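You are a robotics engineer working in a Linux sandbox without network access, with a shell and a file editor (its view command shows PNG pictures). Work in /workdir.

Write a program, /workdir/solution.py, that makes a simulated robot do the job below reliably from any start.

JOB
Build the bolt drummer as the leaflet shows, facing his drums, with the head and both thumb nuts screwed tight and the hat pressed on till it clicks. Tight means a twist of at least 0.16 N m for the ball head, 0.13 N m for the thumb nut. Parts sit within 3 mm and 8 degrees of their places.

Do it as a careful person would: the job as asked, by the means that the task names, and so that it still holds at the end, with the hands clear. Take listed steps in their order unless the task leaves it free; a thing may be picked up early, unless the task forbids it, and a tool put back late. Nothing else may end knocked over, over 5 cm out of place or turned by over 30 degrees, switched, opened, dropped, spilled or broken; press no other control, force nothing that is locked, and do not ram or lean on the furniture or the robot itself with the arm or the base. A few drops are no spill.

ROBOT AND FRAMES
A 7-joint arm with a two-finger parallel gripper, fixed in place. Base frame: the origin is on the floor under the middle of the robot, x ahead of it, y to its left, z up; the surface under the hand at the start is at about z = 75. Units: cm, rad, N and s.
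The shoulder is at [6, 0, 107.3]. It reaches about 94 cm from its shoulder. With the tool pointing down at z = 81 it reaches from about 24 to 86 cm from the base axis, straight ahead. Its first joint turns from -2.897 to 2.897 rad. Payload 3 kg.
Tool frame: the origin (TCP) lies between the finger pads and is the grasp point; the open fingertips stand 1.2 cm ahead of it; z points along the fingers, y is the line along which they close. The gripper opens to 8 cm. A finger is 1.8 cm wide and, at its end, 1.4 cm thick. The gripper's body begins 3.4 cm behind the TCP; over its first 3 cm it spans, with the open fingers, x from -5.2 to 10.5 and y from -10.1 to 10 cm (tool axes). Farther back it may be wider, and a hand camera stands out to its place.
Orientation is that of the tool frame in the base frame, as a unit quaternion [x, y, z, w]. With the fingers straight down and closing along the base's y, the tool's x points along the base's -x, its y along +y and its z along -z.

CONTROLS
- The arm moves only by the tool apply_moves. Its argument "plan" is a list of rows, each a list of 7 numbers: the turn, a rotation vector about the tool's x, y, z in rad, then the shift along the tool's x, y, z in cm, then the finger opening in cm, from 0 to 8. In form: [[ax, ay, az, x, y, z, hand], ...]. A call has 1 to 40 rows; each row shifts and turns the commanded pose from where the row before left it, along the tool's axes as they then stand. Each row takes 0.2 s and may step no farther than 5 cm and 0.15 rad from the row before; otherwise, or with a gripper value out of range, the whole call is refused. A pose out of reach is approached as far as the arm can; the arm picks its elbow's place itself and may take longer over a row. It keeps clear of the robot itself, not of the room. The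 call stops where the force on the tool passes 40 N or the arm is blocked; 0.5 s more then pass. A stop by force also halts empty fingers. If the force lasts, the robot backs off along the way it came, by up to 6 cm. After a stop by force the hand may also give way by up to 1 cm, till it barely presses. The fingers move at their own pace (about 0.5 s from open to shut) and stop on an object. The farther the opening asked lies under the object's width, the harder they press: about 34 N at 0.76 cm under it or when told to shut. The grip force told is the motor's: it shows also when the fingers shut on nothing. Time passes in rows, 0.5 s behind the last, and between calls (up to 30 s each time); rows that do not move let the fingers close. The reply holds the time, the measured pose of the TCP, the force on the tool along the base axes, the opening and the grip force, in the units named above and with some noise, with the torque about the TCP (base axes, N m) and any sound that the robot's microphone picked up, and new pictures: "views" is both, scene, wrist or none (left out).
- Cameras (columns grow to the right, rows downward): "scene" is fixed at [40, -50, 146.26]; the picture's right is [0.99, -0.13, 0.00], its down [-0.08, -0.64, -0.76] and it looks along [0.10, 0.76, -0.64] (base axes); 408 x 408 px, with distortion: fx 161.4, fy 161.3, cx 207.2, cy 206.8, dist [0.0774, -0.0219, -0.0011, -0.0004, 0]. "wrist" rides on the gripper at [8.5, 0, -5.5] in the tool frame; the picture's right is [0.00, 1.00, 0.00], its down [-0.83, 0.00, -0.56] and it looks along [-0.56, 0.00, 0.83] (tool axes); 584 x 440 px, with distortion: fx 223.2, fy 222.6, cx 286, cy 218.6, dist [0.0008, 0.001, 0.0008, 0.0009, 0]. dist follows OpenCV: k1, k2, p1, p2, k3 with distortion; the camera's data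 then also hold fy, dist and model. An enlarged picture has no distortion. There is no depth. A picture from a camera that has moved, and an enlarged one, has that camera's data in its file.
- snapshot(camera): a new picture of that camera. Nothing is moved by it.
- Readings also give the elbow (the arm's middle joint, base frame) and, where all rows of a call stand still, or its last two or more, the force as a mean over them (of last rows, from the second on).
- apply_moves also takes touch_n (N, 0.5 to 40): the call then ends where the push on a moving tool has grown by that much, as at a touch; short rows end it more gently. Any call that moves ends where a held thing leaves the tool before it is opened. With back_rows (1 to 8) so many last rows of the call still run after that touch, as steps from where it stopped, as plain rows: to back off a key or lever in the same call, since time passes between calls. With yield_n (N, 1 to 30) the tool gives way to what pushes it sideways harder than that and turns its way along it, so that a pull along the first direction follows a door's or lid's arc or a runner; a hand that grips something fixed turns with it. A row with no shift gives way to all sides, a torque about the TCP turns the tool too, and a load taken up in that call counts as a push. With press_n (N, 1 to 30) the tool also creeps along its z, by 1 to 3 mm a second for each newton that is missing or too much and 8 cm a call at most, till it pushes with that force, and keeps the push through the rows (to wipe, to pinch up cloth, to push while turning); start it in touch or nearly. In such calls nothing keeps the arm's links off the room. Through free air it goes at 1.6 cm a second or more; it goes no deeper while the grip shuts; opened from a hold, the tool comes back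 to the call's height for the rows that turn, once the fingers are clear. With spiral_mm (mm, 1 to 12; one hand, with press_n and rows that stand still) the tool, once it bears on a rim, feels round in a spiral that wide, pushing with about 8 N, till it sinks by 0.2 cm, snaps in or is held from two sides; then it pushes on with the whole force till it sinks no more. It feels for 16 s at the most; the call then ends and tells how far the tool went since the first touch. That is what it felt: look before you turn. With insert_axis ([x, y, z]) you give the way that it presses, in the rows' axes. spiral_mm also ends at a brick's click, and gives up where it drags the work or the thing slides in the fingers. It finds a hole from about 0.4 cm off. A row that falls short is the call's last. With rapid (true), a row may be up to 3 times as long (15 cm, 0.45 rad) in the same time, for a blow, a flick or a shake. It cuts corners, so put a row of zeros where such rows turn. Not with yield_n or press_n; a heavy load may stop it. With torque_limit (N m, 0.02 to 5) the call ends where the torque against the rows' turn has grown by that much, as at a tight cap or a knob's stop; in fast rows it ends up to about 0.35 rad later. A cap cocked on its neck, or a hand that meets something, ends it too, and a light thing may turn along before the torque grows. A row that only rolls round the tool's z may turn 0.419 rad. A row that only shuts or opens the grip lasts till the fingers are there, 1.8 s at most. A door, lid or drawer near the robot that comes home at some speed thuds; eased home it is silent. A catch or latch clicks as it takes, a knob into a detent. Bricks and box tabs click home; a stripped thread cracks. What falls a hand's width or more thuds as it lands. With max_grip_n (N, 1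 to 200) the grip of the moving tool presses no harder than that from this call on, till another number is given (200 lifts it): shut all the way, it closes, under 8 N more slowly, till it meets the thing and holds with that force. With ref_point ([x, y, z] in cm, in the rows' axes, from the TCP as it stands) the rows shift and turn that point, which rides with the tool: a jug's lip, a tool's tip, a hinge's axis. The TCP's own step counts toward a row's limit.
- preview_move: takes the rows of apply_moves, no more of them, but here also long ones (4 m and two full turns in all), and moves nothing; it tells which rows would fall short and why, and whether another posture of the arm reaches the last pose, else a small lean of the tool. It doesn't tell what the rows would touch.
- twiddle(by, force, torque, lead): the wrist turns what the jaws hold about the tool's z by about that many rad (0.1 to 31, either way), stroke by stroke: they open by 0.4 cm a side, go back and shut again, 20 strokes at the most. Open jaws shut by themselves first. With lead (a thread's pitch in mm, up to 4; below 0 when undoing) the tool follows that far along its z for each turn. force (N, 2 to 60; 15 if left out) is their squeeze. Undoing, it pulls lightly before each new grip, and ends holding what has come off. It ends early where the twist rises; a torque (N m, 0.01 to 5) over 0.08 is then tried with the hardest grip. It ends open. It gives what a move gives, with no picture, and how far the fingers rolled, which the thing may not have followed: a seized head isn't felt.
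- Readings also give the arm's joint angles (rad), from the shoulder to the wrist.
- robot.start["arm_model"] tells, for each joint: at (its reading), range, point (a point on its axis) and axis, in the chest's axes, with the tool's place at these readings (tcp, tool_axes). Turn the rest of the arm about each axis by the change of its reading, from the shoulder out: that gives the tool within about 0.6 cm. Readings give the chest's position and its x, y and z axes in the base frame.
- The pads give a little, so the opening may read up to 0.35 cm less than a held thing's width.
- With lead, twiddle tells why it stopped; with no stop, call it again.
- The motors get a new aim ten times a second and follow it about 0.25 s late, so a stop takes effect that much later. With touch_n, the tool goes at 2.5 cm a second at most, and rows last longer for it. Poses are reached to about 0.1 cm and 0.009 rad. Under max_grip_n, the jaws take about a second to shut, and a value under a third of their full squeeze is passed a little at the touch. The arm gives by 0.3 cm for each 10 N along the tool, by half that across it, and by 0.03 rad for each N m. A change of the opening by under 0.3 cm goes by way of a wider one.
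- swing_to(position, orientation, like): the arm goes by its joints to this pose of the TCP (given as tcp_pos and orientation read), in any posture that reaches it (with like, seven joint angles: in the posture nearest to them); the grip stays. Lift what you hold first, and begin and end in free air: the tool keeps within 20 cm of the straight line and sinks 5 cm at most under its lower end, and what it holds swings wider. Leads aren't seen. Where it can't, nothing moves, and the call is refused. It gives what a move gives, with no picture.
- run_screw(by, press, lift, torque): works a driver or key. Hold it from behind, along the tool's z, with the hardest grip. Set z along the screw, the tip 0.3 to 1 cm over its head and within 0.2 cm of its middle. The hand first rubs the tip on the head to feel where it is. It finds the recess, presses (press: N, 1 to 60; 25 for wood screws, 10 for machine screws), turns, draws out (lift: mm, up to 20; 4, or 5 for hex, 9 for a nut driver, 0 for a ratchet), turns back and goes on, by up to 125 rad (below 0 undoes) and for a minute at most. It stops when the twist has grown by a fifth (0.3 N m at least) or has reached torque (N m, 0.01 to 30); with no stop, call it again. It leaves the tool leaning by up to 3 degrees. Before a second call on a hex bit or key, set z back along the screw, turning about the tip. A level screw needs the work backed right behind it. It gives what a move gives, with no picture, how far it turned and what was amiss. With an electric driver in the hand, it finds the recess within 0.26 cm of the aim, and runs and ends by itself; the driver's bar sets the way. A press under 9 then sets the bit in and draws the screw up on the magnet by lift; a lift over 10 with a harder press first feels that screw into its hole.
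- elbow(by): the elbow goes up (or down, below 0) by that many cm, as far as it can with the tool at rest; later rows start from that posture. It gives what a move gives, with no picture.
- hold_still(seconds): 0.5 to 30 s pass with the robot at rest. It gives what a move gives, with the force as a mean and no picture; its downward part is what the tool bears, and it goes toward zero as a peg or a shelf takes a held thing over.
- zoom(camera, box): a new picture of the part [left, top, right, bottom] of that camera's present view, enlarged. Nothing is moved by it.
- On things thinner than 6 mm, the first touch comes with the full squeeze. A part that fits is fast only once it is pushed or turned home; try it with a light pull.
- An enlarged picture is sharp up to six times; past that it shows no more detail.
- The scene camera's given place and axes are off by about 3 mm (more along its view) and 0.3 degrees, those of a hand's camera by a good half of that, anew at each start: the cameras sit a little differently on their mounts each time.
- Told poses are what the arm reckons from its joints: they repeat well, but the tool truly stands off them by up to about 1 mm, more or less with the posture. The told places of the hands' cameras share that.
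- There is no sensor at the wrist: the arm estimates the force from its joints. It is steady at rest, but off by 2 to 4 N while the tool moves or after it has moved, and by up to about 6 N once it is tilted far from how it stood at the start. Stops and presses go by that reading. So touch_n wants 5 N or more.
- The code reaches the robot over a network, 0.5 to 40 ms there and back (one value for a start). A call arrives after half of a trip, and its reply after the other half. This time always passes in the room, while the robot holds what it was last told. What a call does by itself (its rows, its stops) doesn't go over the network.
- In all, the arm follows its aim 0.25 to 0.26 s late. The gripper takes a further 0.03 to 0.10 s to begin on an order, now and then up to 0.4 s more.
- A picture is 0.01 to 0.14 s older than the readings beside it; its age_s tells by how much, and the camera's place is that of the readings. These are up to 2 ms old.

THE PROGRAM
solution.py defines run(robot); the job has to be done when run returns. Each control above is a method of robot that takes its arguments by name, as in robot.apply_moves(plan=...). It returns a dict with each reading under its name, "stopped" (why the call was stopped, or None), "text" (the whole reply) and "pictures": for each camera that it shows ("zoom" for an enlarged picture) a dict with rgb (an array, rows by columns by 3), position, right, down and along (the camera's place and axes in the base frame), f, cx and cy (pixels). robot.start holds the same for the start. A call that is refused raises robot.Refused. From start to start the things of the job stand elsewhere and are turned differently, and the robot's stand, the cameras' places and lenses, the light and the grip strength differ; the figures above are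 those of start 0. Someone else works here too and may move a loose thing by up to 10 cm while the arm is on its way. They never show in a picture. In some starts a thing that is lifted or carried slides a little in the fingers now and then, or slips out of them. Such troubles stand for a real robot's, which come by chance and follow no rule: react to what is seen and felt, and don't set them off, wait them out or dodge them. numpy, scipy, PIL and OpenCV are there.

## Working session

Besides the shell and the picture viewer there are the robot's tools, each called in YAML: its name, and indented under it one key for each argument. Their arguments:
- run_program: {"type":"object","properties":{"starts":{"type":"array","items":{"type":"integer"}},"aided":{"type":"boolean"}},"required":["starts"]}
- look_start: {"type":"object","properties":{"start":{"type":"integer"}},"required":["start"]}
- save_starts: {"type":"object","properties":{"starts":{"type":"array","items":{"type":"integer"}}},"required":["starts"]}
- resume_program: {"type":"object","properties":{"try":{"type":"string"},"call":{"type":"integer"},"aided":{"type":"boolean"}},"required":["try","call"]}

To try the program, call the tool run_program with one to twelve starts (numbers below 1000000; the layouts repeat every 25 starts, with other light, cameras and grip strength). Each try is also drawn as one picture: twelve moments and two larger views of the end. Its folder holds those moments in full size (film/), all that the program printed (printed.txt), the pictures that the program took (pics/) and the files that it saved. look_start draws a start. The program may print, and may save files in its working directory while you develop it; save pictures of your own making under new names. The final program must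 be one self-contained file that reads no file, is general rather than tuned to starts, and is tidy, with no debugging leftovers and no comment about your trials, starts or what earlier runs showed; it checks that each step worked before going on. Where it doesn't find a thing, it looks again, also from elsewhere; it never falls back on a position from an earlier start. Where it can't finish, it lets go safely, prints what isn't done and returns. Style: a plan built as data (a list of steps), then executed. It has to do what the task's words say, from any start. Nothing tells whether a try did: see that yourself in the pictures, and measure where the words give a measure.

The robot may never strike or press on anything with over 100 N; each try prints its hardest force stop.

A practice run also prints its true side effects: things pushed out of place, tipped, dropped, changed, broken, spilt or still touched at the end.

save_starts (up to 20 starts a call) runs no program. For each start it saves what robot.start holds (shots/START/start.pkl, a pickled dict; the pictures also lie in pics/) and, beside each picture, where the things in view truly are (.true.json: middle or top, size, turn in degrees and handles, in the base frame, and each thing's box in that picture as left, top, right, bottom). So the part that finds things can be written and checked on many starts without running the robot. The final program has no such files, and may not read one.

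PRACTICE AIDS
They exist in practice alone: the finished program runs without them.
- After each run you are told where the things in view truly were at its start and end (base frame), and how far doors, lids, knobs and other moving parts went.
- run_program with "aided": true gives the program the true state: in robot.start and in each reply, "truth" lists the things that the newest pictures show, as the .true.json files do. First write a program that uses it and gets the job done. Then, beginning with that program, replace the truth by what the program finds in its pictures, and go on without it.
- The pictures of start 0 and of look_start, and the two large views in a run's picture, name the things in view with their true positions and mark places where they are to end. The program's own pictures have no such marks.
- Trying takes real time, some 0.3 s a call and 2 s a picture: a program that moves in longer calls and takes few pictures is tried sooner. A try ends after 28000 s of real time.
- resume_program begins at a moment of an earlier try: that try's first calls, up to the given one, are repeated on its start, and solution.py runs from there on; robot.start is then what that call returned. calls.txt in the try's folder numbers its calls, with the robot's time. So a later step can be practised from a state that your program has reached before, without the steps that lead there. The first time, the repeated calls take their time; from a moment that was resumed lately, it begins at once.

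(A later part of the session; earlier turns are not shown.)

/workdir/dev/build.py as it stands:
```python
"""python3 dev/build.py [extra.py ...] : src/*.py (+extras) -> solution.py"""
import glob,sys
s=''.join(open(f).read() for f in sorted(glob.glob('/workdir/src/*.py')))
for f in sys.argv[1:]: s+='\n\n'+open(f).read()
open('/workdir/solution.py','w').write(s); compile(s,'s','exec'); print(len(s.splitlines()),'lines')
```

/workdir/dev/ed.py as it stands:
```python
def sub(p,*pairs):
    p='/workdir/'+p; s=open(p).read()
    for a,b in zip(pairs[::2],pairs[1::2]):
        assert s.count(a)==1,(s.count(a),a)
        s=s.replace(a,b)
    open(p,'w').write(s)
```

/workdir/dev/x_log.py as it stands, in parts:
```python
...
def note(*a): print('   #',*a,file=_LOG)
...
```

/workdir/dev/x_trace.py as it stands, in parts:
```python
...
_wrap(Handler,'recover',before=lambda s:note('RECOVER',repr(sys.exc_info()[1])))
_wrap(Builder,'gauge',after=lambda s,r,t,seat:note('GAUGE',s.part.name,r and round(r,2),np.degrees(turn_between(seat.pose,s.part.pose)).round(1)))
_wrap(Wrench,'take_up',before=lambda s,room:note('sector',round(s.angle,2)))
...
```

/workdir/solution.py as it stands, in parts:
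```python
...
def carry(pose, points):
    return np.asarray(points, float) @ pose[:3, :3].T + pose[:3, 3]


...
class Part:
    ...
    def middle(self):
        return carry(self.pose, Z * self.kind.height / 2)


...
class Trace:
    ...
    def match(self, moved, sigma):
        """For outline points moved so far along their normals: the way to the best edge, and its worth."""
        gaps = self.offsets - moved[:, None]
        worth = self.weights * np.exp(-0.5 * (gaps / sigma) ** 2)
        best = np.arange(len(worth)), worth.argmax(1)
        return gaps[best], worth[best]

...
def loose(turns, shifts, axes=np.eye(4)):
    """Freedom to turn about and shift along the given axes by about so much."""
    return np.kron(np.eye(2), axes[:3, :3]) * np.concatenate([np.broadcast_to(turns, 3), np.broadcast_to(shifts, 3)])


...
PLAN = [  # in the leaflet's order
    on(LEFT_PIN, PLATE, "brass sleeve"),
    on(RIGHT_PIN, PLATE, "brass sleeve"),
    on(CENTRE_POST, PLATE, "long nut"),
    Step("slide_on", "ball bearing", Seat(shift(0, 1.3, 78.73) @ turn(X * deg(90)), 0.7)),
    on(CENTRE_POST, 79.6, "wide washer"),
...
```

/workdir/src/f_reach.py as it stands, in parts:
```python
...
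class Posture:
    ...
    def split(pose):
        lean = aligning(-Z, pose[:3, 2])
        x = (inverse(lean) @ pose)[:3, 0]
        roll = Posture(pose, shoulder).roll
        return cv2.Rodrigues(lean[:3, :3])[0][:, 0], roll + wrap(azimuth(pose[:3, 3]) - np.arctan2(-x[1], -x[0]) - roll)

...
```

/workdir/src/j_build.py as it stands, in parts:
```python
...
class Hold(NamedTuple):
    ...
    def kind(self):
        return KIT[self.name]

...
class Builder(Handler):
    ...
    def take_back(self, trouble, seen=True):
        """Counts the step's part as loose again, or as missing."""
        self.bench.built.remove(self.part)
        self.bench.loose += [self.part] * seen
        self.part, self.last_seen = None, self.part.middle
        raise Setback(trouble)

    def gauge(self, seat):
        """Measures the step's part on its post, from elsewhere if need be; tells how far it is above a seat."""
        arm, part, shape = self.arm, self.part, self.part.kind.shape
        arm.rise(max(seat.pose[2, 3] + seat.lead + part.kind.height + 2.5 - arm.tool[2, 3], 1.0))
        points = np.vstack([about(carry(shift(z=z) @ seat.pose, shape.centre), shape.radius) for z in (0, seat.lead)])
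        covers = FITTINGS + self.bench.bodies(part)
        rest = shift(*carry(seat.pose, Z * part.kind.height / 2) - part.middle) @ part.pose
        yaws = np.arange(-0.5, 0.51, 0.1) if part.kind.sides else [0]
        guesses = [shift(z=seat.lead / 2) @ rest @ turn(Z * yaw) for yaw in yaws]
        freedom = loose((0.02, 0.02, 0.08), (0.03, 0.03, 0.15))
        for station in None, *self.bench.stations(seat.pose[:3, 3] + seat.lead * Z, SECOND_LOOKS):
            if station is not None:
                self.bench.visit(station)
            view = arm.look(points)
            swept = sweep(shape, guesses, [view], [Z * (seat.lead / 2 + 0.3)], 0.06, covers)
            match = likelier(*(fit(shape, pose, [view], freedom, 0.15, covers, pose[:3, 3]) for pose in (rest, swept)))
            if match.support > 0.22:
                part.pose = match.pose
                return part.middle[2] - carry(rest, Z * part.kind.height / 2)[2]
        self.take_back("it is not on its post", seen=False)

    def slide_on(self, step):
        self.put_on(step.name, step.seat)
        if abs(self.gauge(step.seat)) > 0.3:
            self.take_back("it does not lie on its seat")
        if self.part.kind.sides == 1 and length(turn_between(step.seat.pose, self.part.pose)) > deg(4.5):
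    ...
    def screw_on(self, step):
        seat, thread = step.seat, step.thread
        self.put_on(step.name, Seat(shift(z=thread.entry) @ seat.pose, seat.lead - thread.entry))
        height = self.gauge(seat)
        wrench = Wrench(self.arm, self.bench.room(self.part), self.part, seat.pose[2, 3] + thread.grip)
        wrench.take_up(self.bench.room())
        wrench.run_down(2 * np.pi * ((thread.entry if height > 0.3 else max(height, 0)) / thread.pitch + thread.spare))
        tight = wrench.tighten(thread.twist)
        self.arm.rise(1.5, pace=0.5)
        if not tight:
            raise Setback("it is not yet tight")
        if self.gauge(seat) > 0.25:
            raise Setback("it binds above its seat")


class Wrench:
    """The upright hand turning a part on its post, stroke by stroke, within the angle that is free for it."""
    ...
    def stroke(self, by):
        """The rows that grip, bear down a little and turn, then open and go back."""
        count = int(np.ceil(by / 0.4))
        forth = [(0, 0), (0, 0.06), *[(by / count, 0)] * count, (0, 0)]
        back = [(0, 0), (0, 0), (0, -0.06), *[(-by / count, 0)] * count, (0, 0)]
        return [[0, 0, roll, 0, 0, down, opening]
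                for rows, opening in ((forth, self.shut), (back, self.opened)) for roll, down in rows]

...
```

```bash
cd /workdir; cat > /tmp/q1.py <<'E'
import re,glob,sys,numpy as np
for f in sorted(glob.glob('/workdir/runs/%s_start*/log.txt'%sys.argv[1])):
    step='';ev={}
    for l in open(f):
        if '=====' in l: step=l.split('=====')[1].split('call')[0].strip()
        m=re.search(r' q \[([^]]*)\]',l)
        if m:
            q=np.array(m.group(1).split(),float)
            if q[5]<0.15 or abs(q[2])>0.9 or abs(q[6])>3.2: ev.setdefault(step,[]).append((int(l.split()[0]),*q))
    print(f.split('/')[-2],*[f"| {k}: n{len(v)} calls {v[0][0]}-{v[-1][0]} q6min {min(x[6] for x in v)} q3max {max(abs(x[3]) for x in v)} q5max {max(abs(x[5]) for x in v)}" for k,v in ev.items()])
E
python3 /tmp/q1.py '03[12]'
```

```text
031_start10 | six-sided drum: n5 calls 196-200 q6min -0.0 q3max 0.0 q5max 0.2 | arm nut: n9 calls 428-437 q6min -0.1 q3max 0.2 q5max 0.6
031_start11
031_start12
031_start14
031_start15
031_start17
031_start2
031_start20
031_start6
031_start7
031_start8 | leg nut: n9 calls 328-337 q6min -0.1 q3max 0.1 q5max 0.1 | hat: n4 calls 589-592 q6min -0.0 q3max 0.1 q5max 0.3
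031_start9 | arm nut: n9 calls 487-496 q6min 0.1 q3max 0.4 q5max 1.6
032_start25 | copper drum: n8 calls 240-247 q6min -0.0 q3max 0.0 q5max 0.1 | leg nut: n3 calls 285-287 q6min 0.1 q3max 0.3 q5max 1.1 | coil spring: n1 calls 346-346 q6min 0.8 q3max 1.0 q5max 0.2 | arm nut: n2 calls 384-385 q6min 1.0 q3max 1.0 q5max 0.3
032_start26 | brass sleeve: n5 calls 98-102 q6min -0.0 q3max 0.2 q5max 0.2 | ball bearing: n4 calls 153-156 q6min 0.0 q3max 0.1 q5max 0.2 | leg nut: n16 calls 256-313 q6min -0.0 q3max 0.3 q5max 0.3 | thumb nut: n8 calls 631-638 q6min 0.0 q3max 0.1 q5max 0.2
032_start28
032_start29 | leg nut: n2 calls 418-419 q6min 1.0 q3max 1.1 q5max 0.6
032_start30 | : n3 calls 17-20 q6min 0.9 q3max 2.3 q5max 0.7
032_start38 | leg nut: n9 calls 313-323 q6min -0.1 q3max 0.4 q5max 1.1 | tall sleeve: n5 calls 325-329 q6min 1.4 q3max 1.7 q5max 1.6
032_start39
032_start41
032_start43
032_start46 | : n3 calls 17-20 q6min 1.0 q3max 2.1 q5max 0.8
032_start48
032_start49
```

```bash
cd /workdir; for s in 30 46; do grep -E "^([2-9]|1[0-9]|2[0-6]) " runs/032_start$s/log.txt | grep -v zoom | sed -E 's/  +/ /g' | cut -c1-150; echo; done; sed -n 1,232p src/i_plan.py
```

```text
2 apply 2 t 2.1 [ 5.03 -16.64 102.98] w 7.99 q [ 0.8 -0.3 0. 2.5 0. 0.9 0.8] f [ 0. -0. 1.] tz 0.03 
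3 apply 16 t 5.8 [ -3.15 -5.81 103.95] w 7.99 q [ 1. -0.2 0.1 2.3 0. 1. -0. ] f [-0. -2. 3.] tz 0.02 
4 swing 0 t 6.6 [ -3.13 -5.81 103.96] w 7.99 q [ 1. -0.2 0.1 2.3 0. 1. -0. ] f [ 0. -1. 2.] tz 0.02 
5 apply 6 t 8.3 [-12.01 -11.97 100.96] w 7.99 q [ 1.2 -0.4 0.1 2.7 0. 0.9 -0.4] f [ 0. -2. 2.] tz 0.11 
8 apply 9 t 10.8 [ 12.06 -12.1 101.01] w 7.99 q [ 0.9 -0. -0.2 2.2 -0. 0.9 -0.8] f [-1. 1. 1.] tz 0.12 
11 apply 6 t 12.6 [11.92 2.02 97.98] w 7.99 q [ 1.1 0.3 -0.1 1.9 0.1 0.9 -0.7] f [ 0. -0. 0.] tz 0.09 
13 apply 8 t 14.8 [-12.02 1.97 97.96] w 7.99 q [ 1.2 0. 0. 2.3 -0. 0.8 -0.3] f [ 2. -2. 1.] tz 0.16 
17 apply 12 t 27.4 [-49.23 -9.42 101.36] w 7.99 q [-0.1 0.4 2.2 2.5 -0.4 0.9 0.8] f [ 0. -1. 1.] tz 0.14 
19 apply 2 t 28.4 [-49.19 -9.43 103.05] w 7.99 q [-0.1 0.4 2.3 2.4 -0.4 1. 0.8] f [-1. 0. 1.] tz -0.04 
20 apply 14 t 31.7 [ -2.87 -5.51 103.83] w 7.99 q [-0.7 0.7 1.9 2.3 -0.7 1.2 0.5] f [ 0. -0. 1.] tz 0.16 
21 swing 0 t 35.4 [ -2.95 -5.43 104.04] w 7.99 q [ 1. -0.2 0. 2.3 0. 1. -0. ] f [-1. 1. 1.] tz 0.02 
22 apply 9 t 37.7 [-29.22 -9.4 101.48] w 7.99 q [ 1.4 -0.5 0.3 2.7 0.2 0.9 -0. ] f [ 1. -2. 0.] tz -0.02 
24 apply 4 t 42.9 [-23.97 -9.28 101.51] w 7.99 q [ 1.3 -0.4 0.2 2.7 0.1 0.9 -0.1] f [ 1. -1. 2.] tz 0.15 
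26 apply 7 t 44.8 [ -3.93 -9.26 101.54] w 7.99 q [ 1.1 -0.2 -0. 2.5 -0. 0.9 -0.5] f [-1. 0. 2.] tz 0.05 

2 apply 2 t 1.9 [ 6.22 -11.49 105.26] w 7.99 q [ 1. -0.1 0. 2.3 0. 1. 1. ] f [ 0. -1. -0.] tz -0.05 
3 apply 11 t 4.6 [ -3.38 -8.08 104.03] w 7.99 q [ 1.1 -0.2 0.1 2.3 0. 1. -0. ] f [-2. 0. 0.] tz -0.03 
4 swing 0 t 5.3 [ -3.37 -8.08 104.03] w 7.99 q [ 1.1 -0.2 0.1 2.3 0. 1. -0. ] f [-1. -1. 0.] tz -0.03 
5 apply 5 t 6.9 [-11.98 -12. 101.01] w 7.99 q [ 1.3 -0.3 0.1 2.6 0. 0.9 -0.3] f [-2. -0. -0.] tz 0.05 
8 apply 8 t 9.1 [ 12.12 -12.03 101.06] w 7.99 q [ 1. 0. -0.1 2.2 0. 0.9 -0.7] f [ 2. 1. -1.] tz 0.04 
11 apply 6 t 11.0 [11.91 2.11 97.91] w 7.99 q [ 1.1 0.4 -0.1 1.8 0. 1. -0.6] f [-1. 2. 0.] tz 0.15 
13 apply 8 t 13.1 [-11.98 1.96 98.02] w 7.99 q [ 1.3 0.1 0.1 2.2 -0. 0.9 -0.2] f [0. 1. 1.] tz 0.08 
17 apply 12 t 25.6 [-47.51 -15.09 101.49] w 7.99 q [ 0.2 0.4 2.1 2.4 -0.5 1. 1. ] f [-0. -0. -1.] tz 0.08 
19 apply 2 t 26.5 [-47.47 -15.12 103.03] w 7.99 q [ 0.2 0.5 2.1 2.4 -0.5 1. 1. ] f [-0. 0. 0.] tz 0.05 
20 apply 14 t 29.9 [ -3.16 -7.88 103.76] w 7.99 q [-0.5 0.8 1.8 2.3 -0.8 1.3 0.6] f [-1. 1. -1.] tz 0.09 
21 swing 0 t 33.6 [ -3.17 -7.94 104.03] w 7.99 q [ 1.2 -0.2 0. 2.3 0. 1. -0. ] f [-0. 0. 0.] tz 0.12 
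22 apply 9 t 36.0 [-27.55 -15.12 101.48] w 7.99 q [ 1.5 -0.5 0.3 2.7 0.2 0.9 0.1] f [ 0. -1. 0.] tz 0.19 
24 apply 3 t 44.4 [-26.04 -15.03 101.49] w 7.99 q [ 1.4 -0.5 0.3 2.7 0.1 0.9 0. ] f [-1. -0. 0.] tz 0.08 
26 apply 8 t 46.6 [ -5.9 -14.98 101.53] w 7.99 q [ 1.2 -0.4 -0. 2.6 -0. 0.9 -0.4] f [-1. 1. -0.] tz 0.03 



# ---------------------------------------------------------------- planning how to move a part

PAD_POINTS = [(0, 0.2, 0), (0, 0.5, 0.05), (0, 0.8, 0.2),  # where on a pad a part may lie: x, z and cost
              (0.3, 0.7, 0.25), (-0.3, 0.7, 0.25), (0.58, 0.88, 0.6), (-0.58, 0.88, 0.6)]
PAD_TIP_POINTS = [(0, 1.05, 1.5), (0.7, 1.02, 2), (-0.7, 1.02, 2)]  # for thin parts that lie flat
PAD_EDGE_POINTS = [(0, 0.6, 0), (0, 1.0, 0.6), (0.68, 1.0, 0.9), (-0.68, 1.0, 0.9)]
CLEARANCES = [(1.6, 0.3, 0), (1.4, 0.1, 0.3), (2.6, 0.1, 0.4),  # spare opening, distance to be kept, and cost
              (0.7, 0.1, 0.8), (0.6, 0.01, 2.5)]
LETTING_GO = 0.8  # how far the fingers open to let go
GRAZE = 0.3  # how much lower than is clear of the ground the fingertips may be sent for a pick


class Seat(NamedTuple):
    """Where a part is to be put."""
    pose: np.ndarray
    lead: float = 0.0  # how far above that it first meets its post
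    slack: float = 0.0

    @property
    def drop(self):
        """How far it may slide down by itself."""
        return max(self.lead - 1.0, 0.1) + self.slack


class Grasp(NamedTuple):
    pose: np.ndarray  # of the tool as it comes, in the part's frame
    closed: np.ndarray  # the same, once the part has settled between the fingers
    pinch: tuple  # where between the pads it is then, in the tool's frame
    width: float
    span: float  # what the fingers must go round
    cost: float


class Picks(NamedTuple):
    """The grasps that may suit a part where it lies."""
    grasps: list
    bounds: np.ndarray  # the least that each may cost
    best: callable  # tells for an index the true cost, and the grasp at the best of the part's like sides


class Move(NamedTuple):
    cost: float
    grasp: Grasp
    seat: Seat


def grasps_at(kind, pinches, pad_points):
    grasps = []
    for middle, way, width, cost, skew in pinches:
        span = width / np.cos(skew) + 2 * abs(np.tan(skew))
        for side in (1, -1) if kind.sides == 1 else (1,):
            across = shift(*middle) @ aligning(Y, side * way)
            skewed = shift(*middle) @ turn(X * skew) @ shift(*np.negative(middle))
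            for pitch, (x, z, pad_cost) in product(deg(np.arange(0, 360, 7.5)), pad_points):
                closed = across @ turn(Y * pitch) @ shift(-x, 0, -z)
                grasps.append(Grasp(skewed @ closed, closed, (x, 0, z), width, span, cost + pad_cost))
    return grasps


@cache
def sure_grasps(kind):
    return grasps_at(kind, kind.pinches, PAD_POINTS + PAD_TIP_POINTS * (kind.height < 0.5))


@cache
def all_grasps(kind):
    return sure_grasps(kind) + grasps_at(kind, kind.handles, PAD_EDGE_POINTS)


def cheapest(bounds, cost_of, enough):
    """The least (cost, index, detail) by cost_of, trying indices in the order of lower bounds for their costs."""
    best = np.inf, None, None
    for index in np.argsort(bounds):
        if bounds[index] >= best[0] or not enough:
            break
        cost, detail = cost_of(index)
        enough -= np.isfinite(cost)
        best = (cost, index, detail) if cost < best[0] else best
    return best


class Planner:
    """Finds grasps that suit both where a part lies and where it goes; room is all but that part."""

    def __init__(self, kind, room, shoulder, shunned=()):
        self.kind, self.room, self.shoulder, self.shunned = kind, room, shoulder, shunned
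        self.corners = np.vstack([block.faces.reshape(-1, 3) for block in HAND[:3]])
        self.corners = np.vstack([np.unique(self.corners, axis=0), corners((-0.9, 0.9), (-1.5, 1.5), (1.2,))])

    def lowness(self, tools):
        """How far some tool poses must rise to be clear of the ground."""
        points = self.corners @ tools[:, :3, :3].transpose(0, 2, 1) + tools[:, None, :3, 3]
        return (ground_under(points) + 0.1 - points[..., 2]).max(-1, initial=0)

    def bounds(self, tools, drop=GRAZE):
        """The least that some tool poses cost: for their lean, the arm's strain and their height over the ground."""
        lean, bounds = np.arccos(np.clip(-tools[..., 2, 2], -1, 1)), np.full(tools.shape[:-2], np.inf)
        tools, fair = tools[lean < deg(65)], lean < deg(65)
        costs = Posture(tools, self.shoulder).strain + (lean[fair] / 0.6) ** 2
        bounds[fair] = np.where(self.lowness(tools) > drop, np.inf, costs)
        return bounds

    def pick_cost(self, tool, grasp, room):
        """What a pick costs for its tightness, and the opening to come down with."""
        cost = sum(1.5 for other in self.shunned if np.abs(other - tool).max() < 0.4)
        if (low := self.lowness(tool[None])[0]) > 0:
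            cost, tool = cost + 2 + 3 * low, shift(z=low + 0.01) @ tool
        if not (room.touches(tool, fingers(round(grasp.span + 0.3, 1)).solids, 0.08)
                or self.room.touches(tool, fingers(round(grasp.width - 0.1, 1)).solids, 0.05)):
            for spare, margin, tightness in CLEARANCES:
                if grasp.span + spare <= 8.2 and room.headroom(tool, min(grasp.span + spare, 8), margin) <= 0:
                    return cost + tightness, min(grasp.span + spare, 8)
        return np.inf, None

    def opening(self, part, grasp):
        """The opening to come down with for a grasp; None where it can't be taken."""
        tool = part.pose @ grasp.pose
        if np.isfinite(self.bounds(tool[None])[0]):
            return self.pick_cost(tool, grasp, self.room.plus(part.body))[1]

    def put_cost(self, tool, width, seat):
        """What putting a part costs for how far above its seat the hand must stop, and that height."""
        height = self.room.headroom(tool, width + LETTING_GO, 0.12)
        if height <= seat.drop:
            height = max(height, self.room.rise(tool, fingers(round(width, 1)).solids, 0.12))
        return (height * (0.3 if self.kind.sides else 0.12) if height <= seat.drop else np.inf), height

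    def best_put(self, tools, bounds, width, seat):
        def cost_of(i):
            cost, height = self.put_cost(tools[i], width, seat)
            return bounds[i] + cost, height
        return cheapest(bounds, cost_of, 5)

    def put(self, held, width, seat, near=None):
        """For a part held so: the cost, its pose on the seat and the height to let go at. Near is a tool pose to keep to."""
        poses = seat.pose @ self.kind.alike
        tools = poses @ inverse(held)
        bounds = self.bounds(tools, seat.drop)
        if near is not None:
            bounds += 3 * np.minimum(np.abs(tools - near)[:, :3, :3].max((1, 2)), 0.3)
        cost, index, height = self.best_put(tools, bounds, width, seat)
        return cost, None if index is None else poses[index], height

    def options(self, pose, tools, drop=GRAZE):
        """Some tool poses in the part's frame (rows), on a part in all its like poses (columns), and their bounds."""
        tools = (pose @ self.kind.alike)[None] @ np.reshape(tools, (-1, 1, 4, 4))
        return tools, self.bounds(tools, drop)

    def picks(self, pose, grasps):
        tools, bounds = self.options(pose, [grasp.pose for grasp in grasps])
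        bounds += np.array([[grasp.cost] for grasp in grasps])
        fair, room = np.flatnonzero(np.isfinite(bounds).any(1)), self.room.plus((self.kind.shape, pose))

        @cache
        def best(index):
            g = fair[index]
            cost, i, _ = cheapest(bounds[g], lambda i: (bounds[g, i] + self.pick_cost(tools[g, i], grasps[g], room)[0], 0), 5)
            alike = self.kind.alike[i or 0]
            return cost, grasps[g]._replace(pose=alike @ grasps[g].pose, closed=alike @ grasps[g].closed)

        return Picks([grasps[g] for g in fair], bounds[fair].min(1), best)

    def floor(self, picks, seat):
        """The least that a move with one of some picks to a seat may cost."""
        bounds = self.options(seat.pose, [grasp.closed for grasp in picks.grasps], seat.drop)[1]
        return (picks.bounds + bounds.min(1)).min(initial=np.inf)

    def move(self, picks, seat):
        """The best move with one of some picks straight to a seat, or None."""
        tools, bounds = self.options(seat.pose, [grasp.closed for grasp in picks.grasps], seat.drop)

        def cost_of(g):
            putting = self.best_put(tools[g], bounds[g], picks.grasps[g].width, seat)[0]
            picking, grasp = picks.best(g) if np.isfinite(putting) else (np.inf, None)
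            return picking + putting, grasp

        cost, _, grasp = cheapest(picks.bounds + bounds.min(1), cost_of, 25)
        return grasp and Move(cost, grasp, seat)

    def free_spots(self):
        """Some places on the board with room for the part, the best first."""
        grid = np.stack(np.meshgrid(np.arange(-30, 31, 1.5), np.arange(-11, 12, 1.5), [BOARD]), -1).reshape(-1, 3)
        free = np.minimum(KDTree(self.room.points[:, :2]).query(grid[:, :2])[0], PLATE_BLOCK.distance(grid + 0.5 * Z))
        worth = np.where(free > self.kind.shape.radius + 1, np.minimum(free, 7), -np.inf)
        worth -= np.abs(length((grid - self.shoulder)[:, :2]) - 62) / 6
        spots = []
        for _ in range(3):
            spots.append(grid[worth.argmax()])
            worth[length(grid - spots[-1]) < 10] -= 10
        return spots

    def stops(self, downs, slack=0.0):
        """Seats on free places for the part with one of some directions down."""
        return [Seat(shift(*spot) @ posture, slack=slack) for spot in self.free_spots()
                for postures in map(self.kind.postures, downs) for posture in postures[::1 + len(postures) // 14]]

    def detour(self, picks, seat):
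        """The best first move of two that take the part to a seat by way of a free place, at the cost of both."""
        stops = self.stops(self.kind.stands or self.kind.rests[:2])
        onward = [self.picks(stop.pose, sure_grasps(self.kind)) for stop in stops]

        def cost_of(i):
            first = self.move(picks, stops[i])
            second = first and self.move(onward[i], seat)
            return (first.cost + second.cost, first) if second else (np.inf, None)

        floors = np.array([self.floor(picks, stop) + self.floor(again, seat) for stop, again in zip(stops, onward)])
        cost, _, first = cheapest(floors, cost_of, 3)
        return first and first._replace(cost=cost)

    def toppling(self, picks, down, slack):
        """The best move that lets the part go on a free place, just over the board, with that direction down."""
        stops = self.stops([down], slack)

        def cost_of(i):
            move = self.move(picks, stops[i])
            return move.cost if move else np.inf, move

        return cheapest([self.floor(picks, stop) for stop in stops], cost_of, 3)[2]

    def plan(self, pose, seat):
        """The next move to make with a part that is to go to a seat, or None."""
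        direct = self.move(self.picks(pose, sure_grasps(self.kind)), seat)
        if direct and direct.cost < 6:
            return direct
        picks = self.picks(pose, all_grasps(self.kind))
        detour = self.detour(picks, seat)
        if direct or detour:
            return detour if not direct or detour and detour.cost + 1 < direct.cost else direct
        return next(filter(None, (self.toppling(picks, down, slack) for slack in (2.5, 5) for down in self.kind.tips)), None)
```

```bash
cd /workdir; python3 - <<'E'
import sys; sys.path.insert(0,'dev')
from ed import sub
sub('src/j_build.py',
'''    def gauge(self, seat):
        """Measures the step's part on its post, from elsewhere if need be; tells how far it is above a seat."""
''','''    def gauge(self, seat, expected=0.3):
        """Tells how far the step's part is above a seat; where that is more than expected, it looks from elsewhere too."""
''',
'''        freedom = loose((0.02, 0.02, 0.08), (0.03, 0.03, 0.15))
        for station''','''        freedom, heights = loose((0.02, 0.02, 0.08), (0.03, 0.03, 0.15)), []
        for station''',
'''                part.pose = match.pose
                return part.middle[2] - carry(rest, Z * part.kind.height / 2)[2]
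        self.take_back("it is not on its post", seen=False)
''','''                part.pose = match.pose
                heights.append(part.middle[2] - carry(rest, Z * part.kind.height / 2)[2])
                if abs(heights[-1]) <= expected or len(heights) > 1:
                    break
        if not heights:
            self.take_back("it is not on its post", seen=False)
        return heights[-1]
''',
"        height = self.gauge(seat)\n","        height = self.gauge(seat, thread.entry + 0.3)\n",
"        if self.gauge(seat) > 0.25:","        if self.gauge(seat, 0.25) > 0.25:")
sub('dev/x_trace.py',"after=lambda s,r,t,seat:note('GAUGE'","after=lambda s,r,t,seat,*a:note('GAUGE'")
E
python3 dev/build.py dev/x_log.py dev/x_trace.py; cp -r src dev/old/src_v9; python3 -c "
import os; os.chdir('/tmp'); exec(open('/workdir/solution.py').read()); print(len(PLAN), Wrench.stroke(type('W',(),dict(shut=.8,opened=2.4)),0.7))"
```

```text
2238 lines
20 [[0, 0, 0, 0, 0, 0, 0.8], [0, 0, 0, 0, 0, 0.06, 0.8], [0, 0, 0.35, 0, 0, 0, 0.8], [0, 0, 0.35, 0, 0, 0, 0.8], [0, 0, 0, 0, 0, 0, 0.8], [0, 0, 0, 0, 0, 0, 2.4], [0, 0, 0, 0, 0, 0, 2.4], [0, 0, 0, 0, 0, -0.06, 2.4], [0, 0, -0.35, 0, 0, 0, 2.4], [0, 0, -0.35, 0, 0, 0, 2.4], [0, 0, 0, 0, 0, 0, 2.4]]
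```

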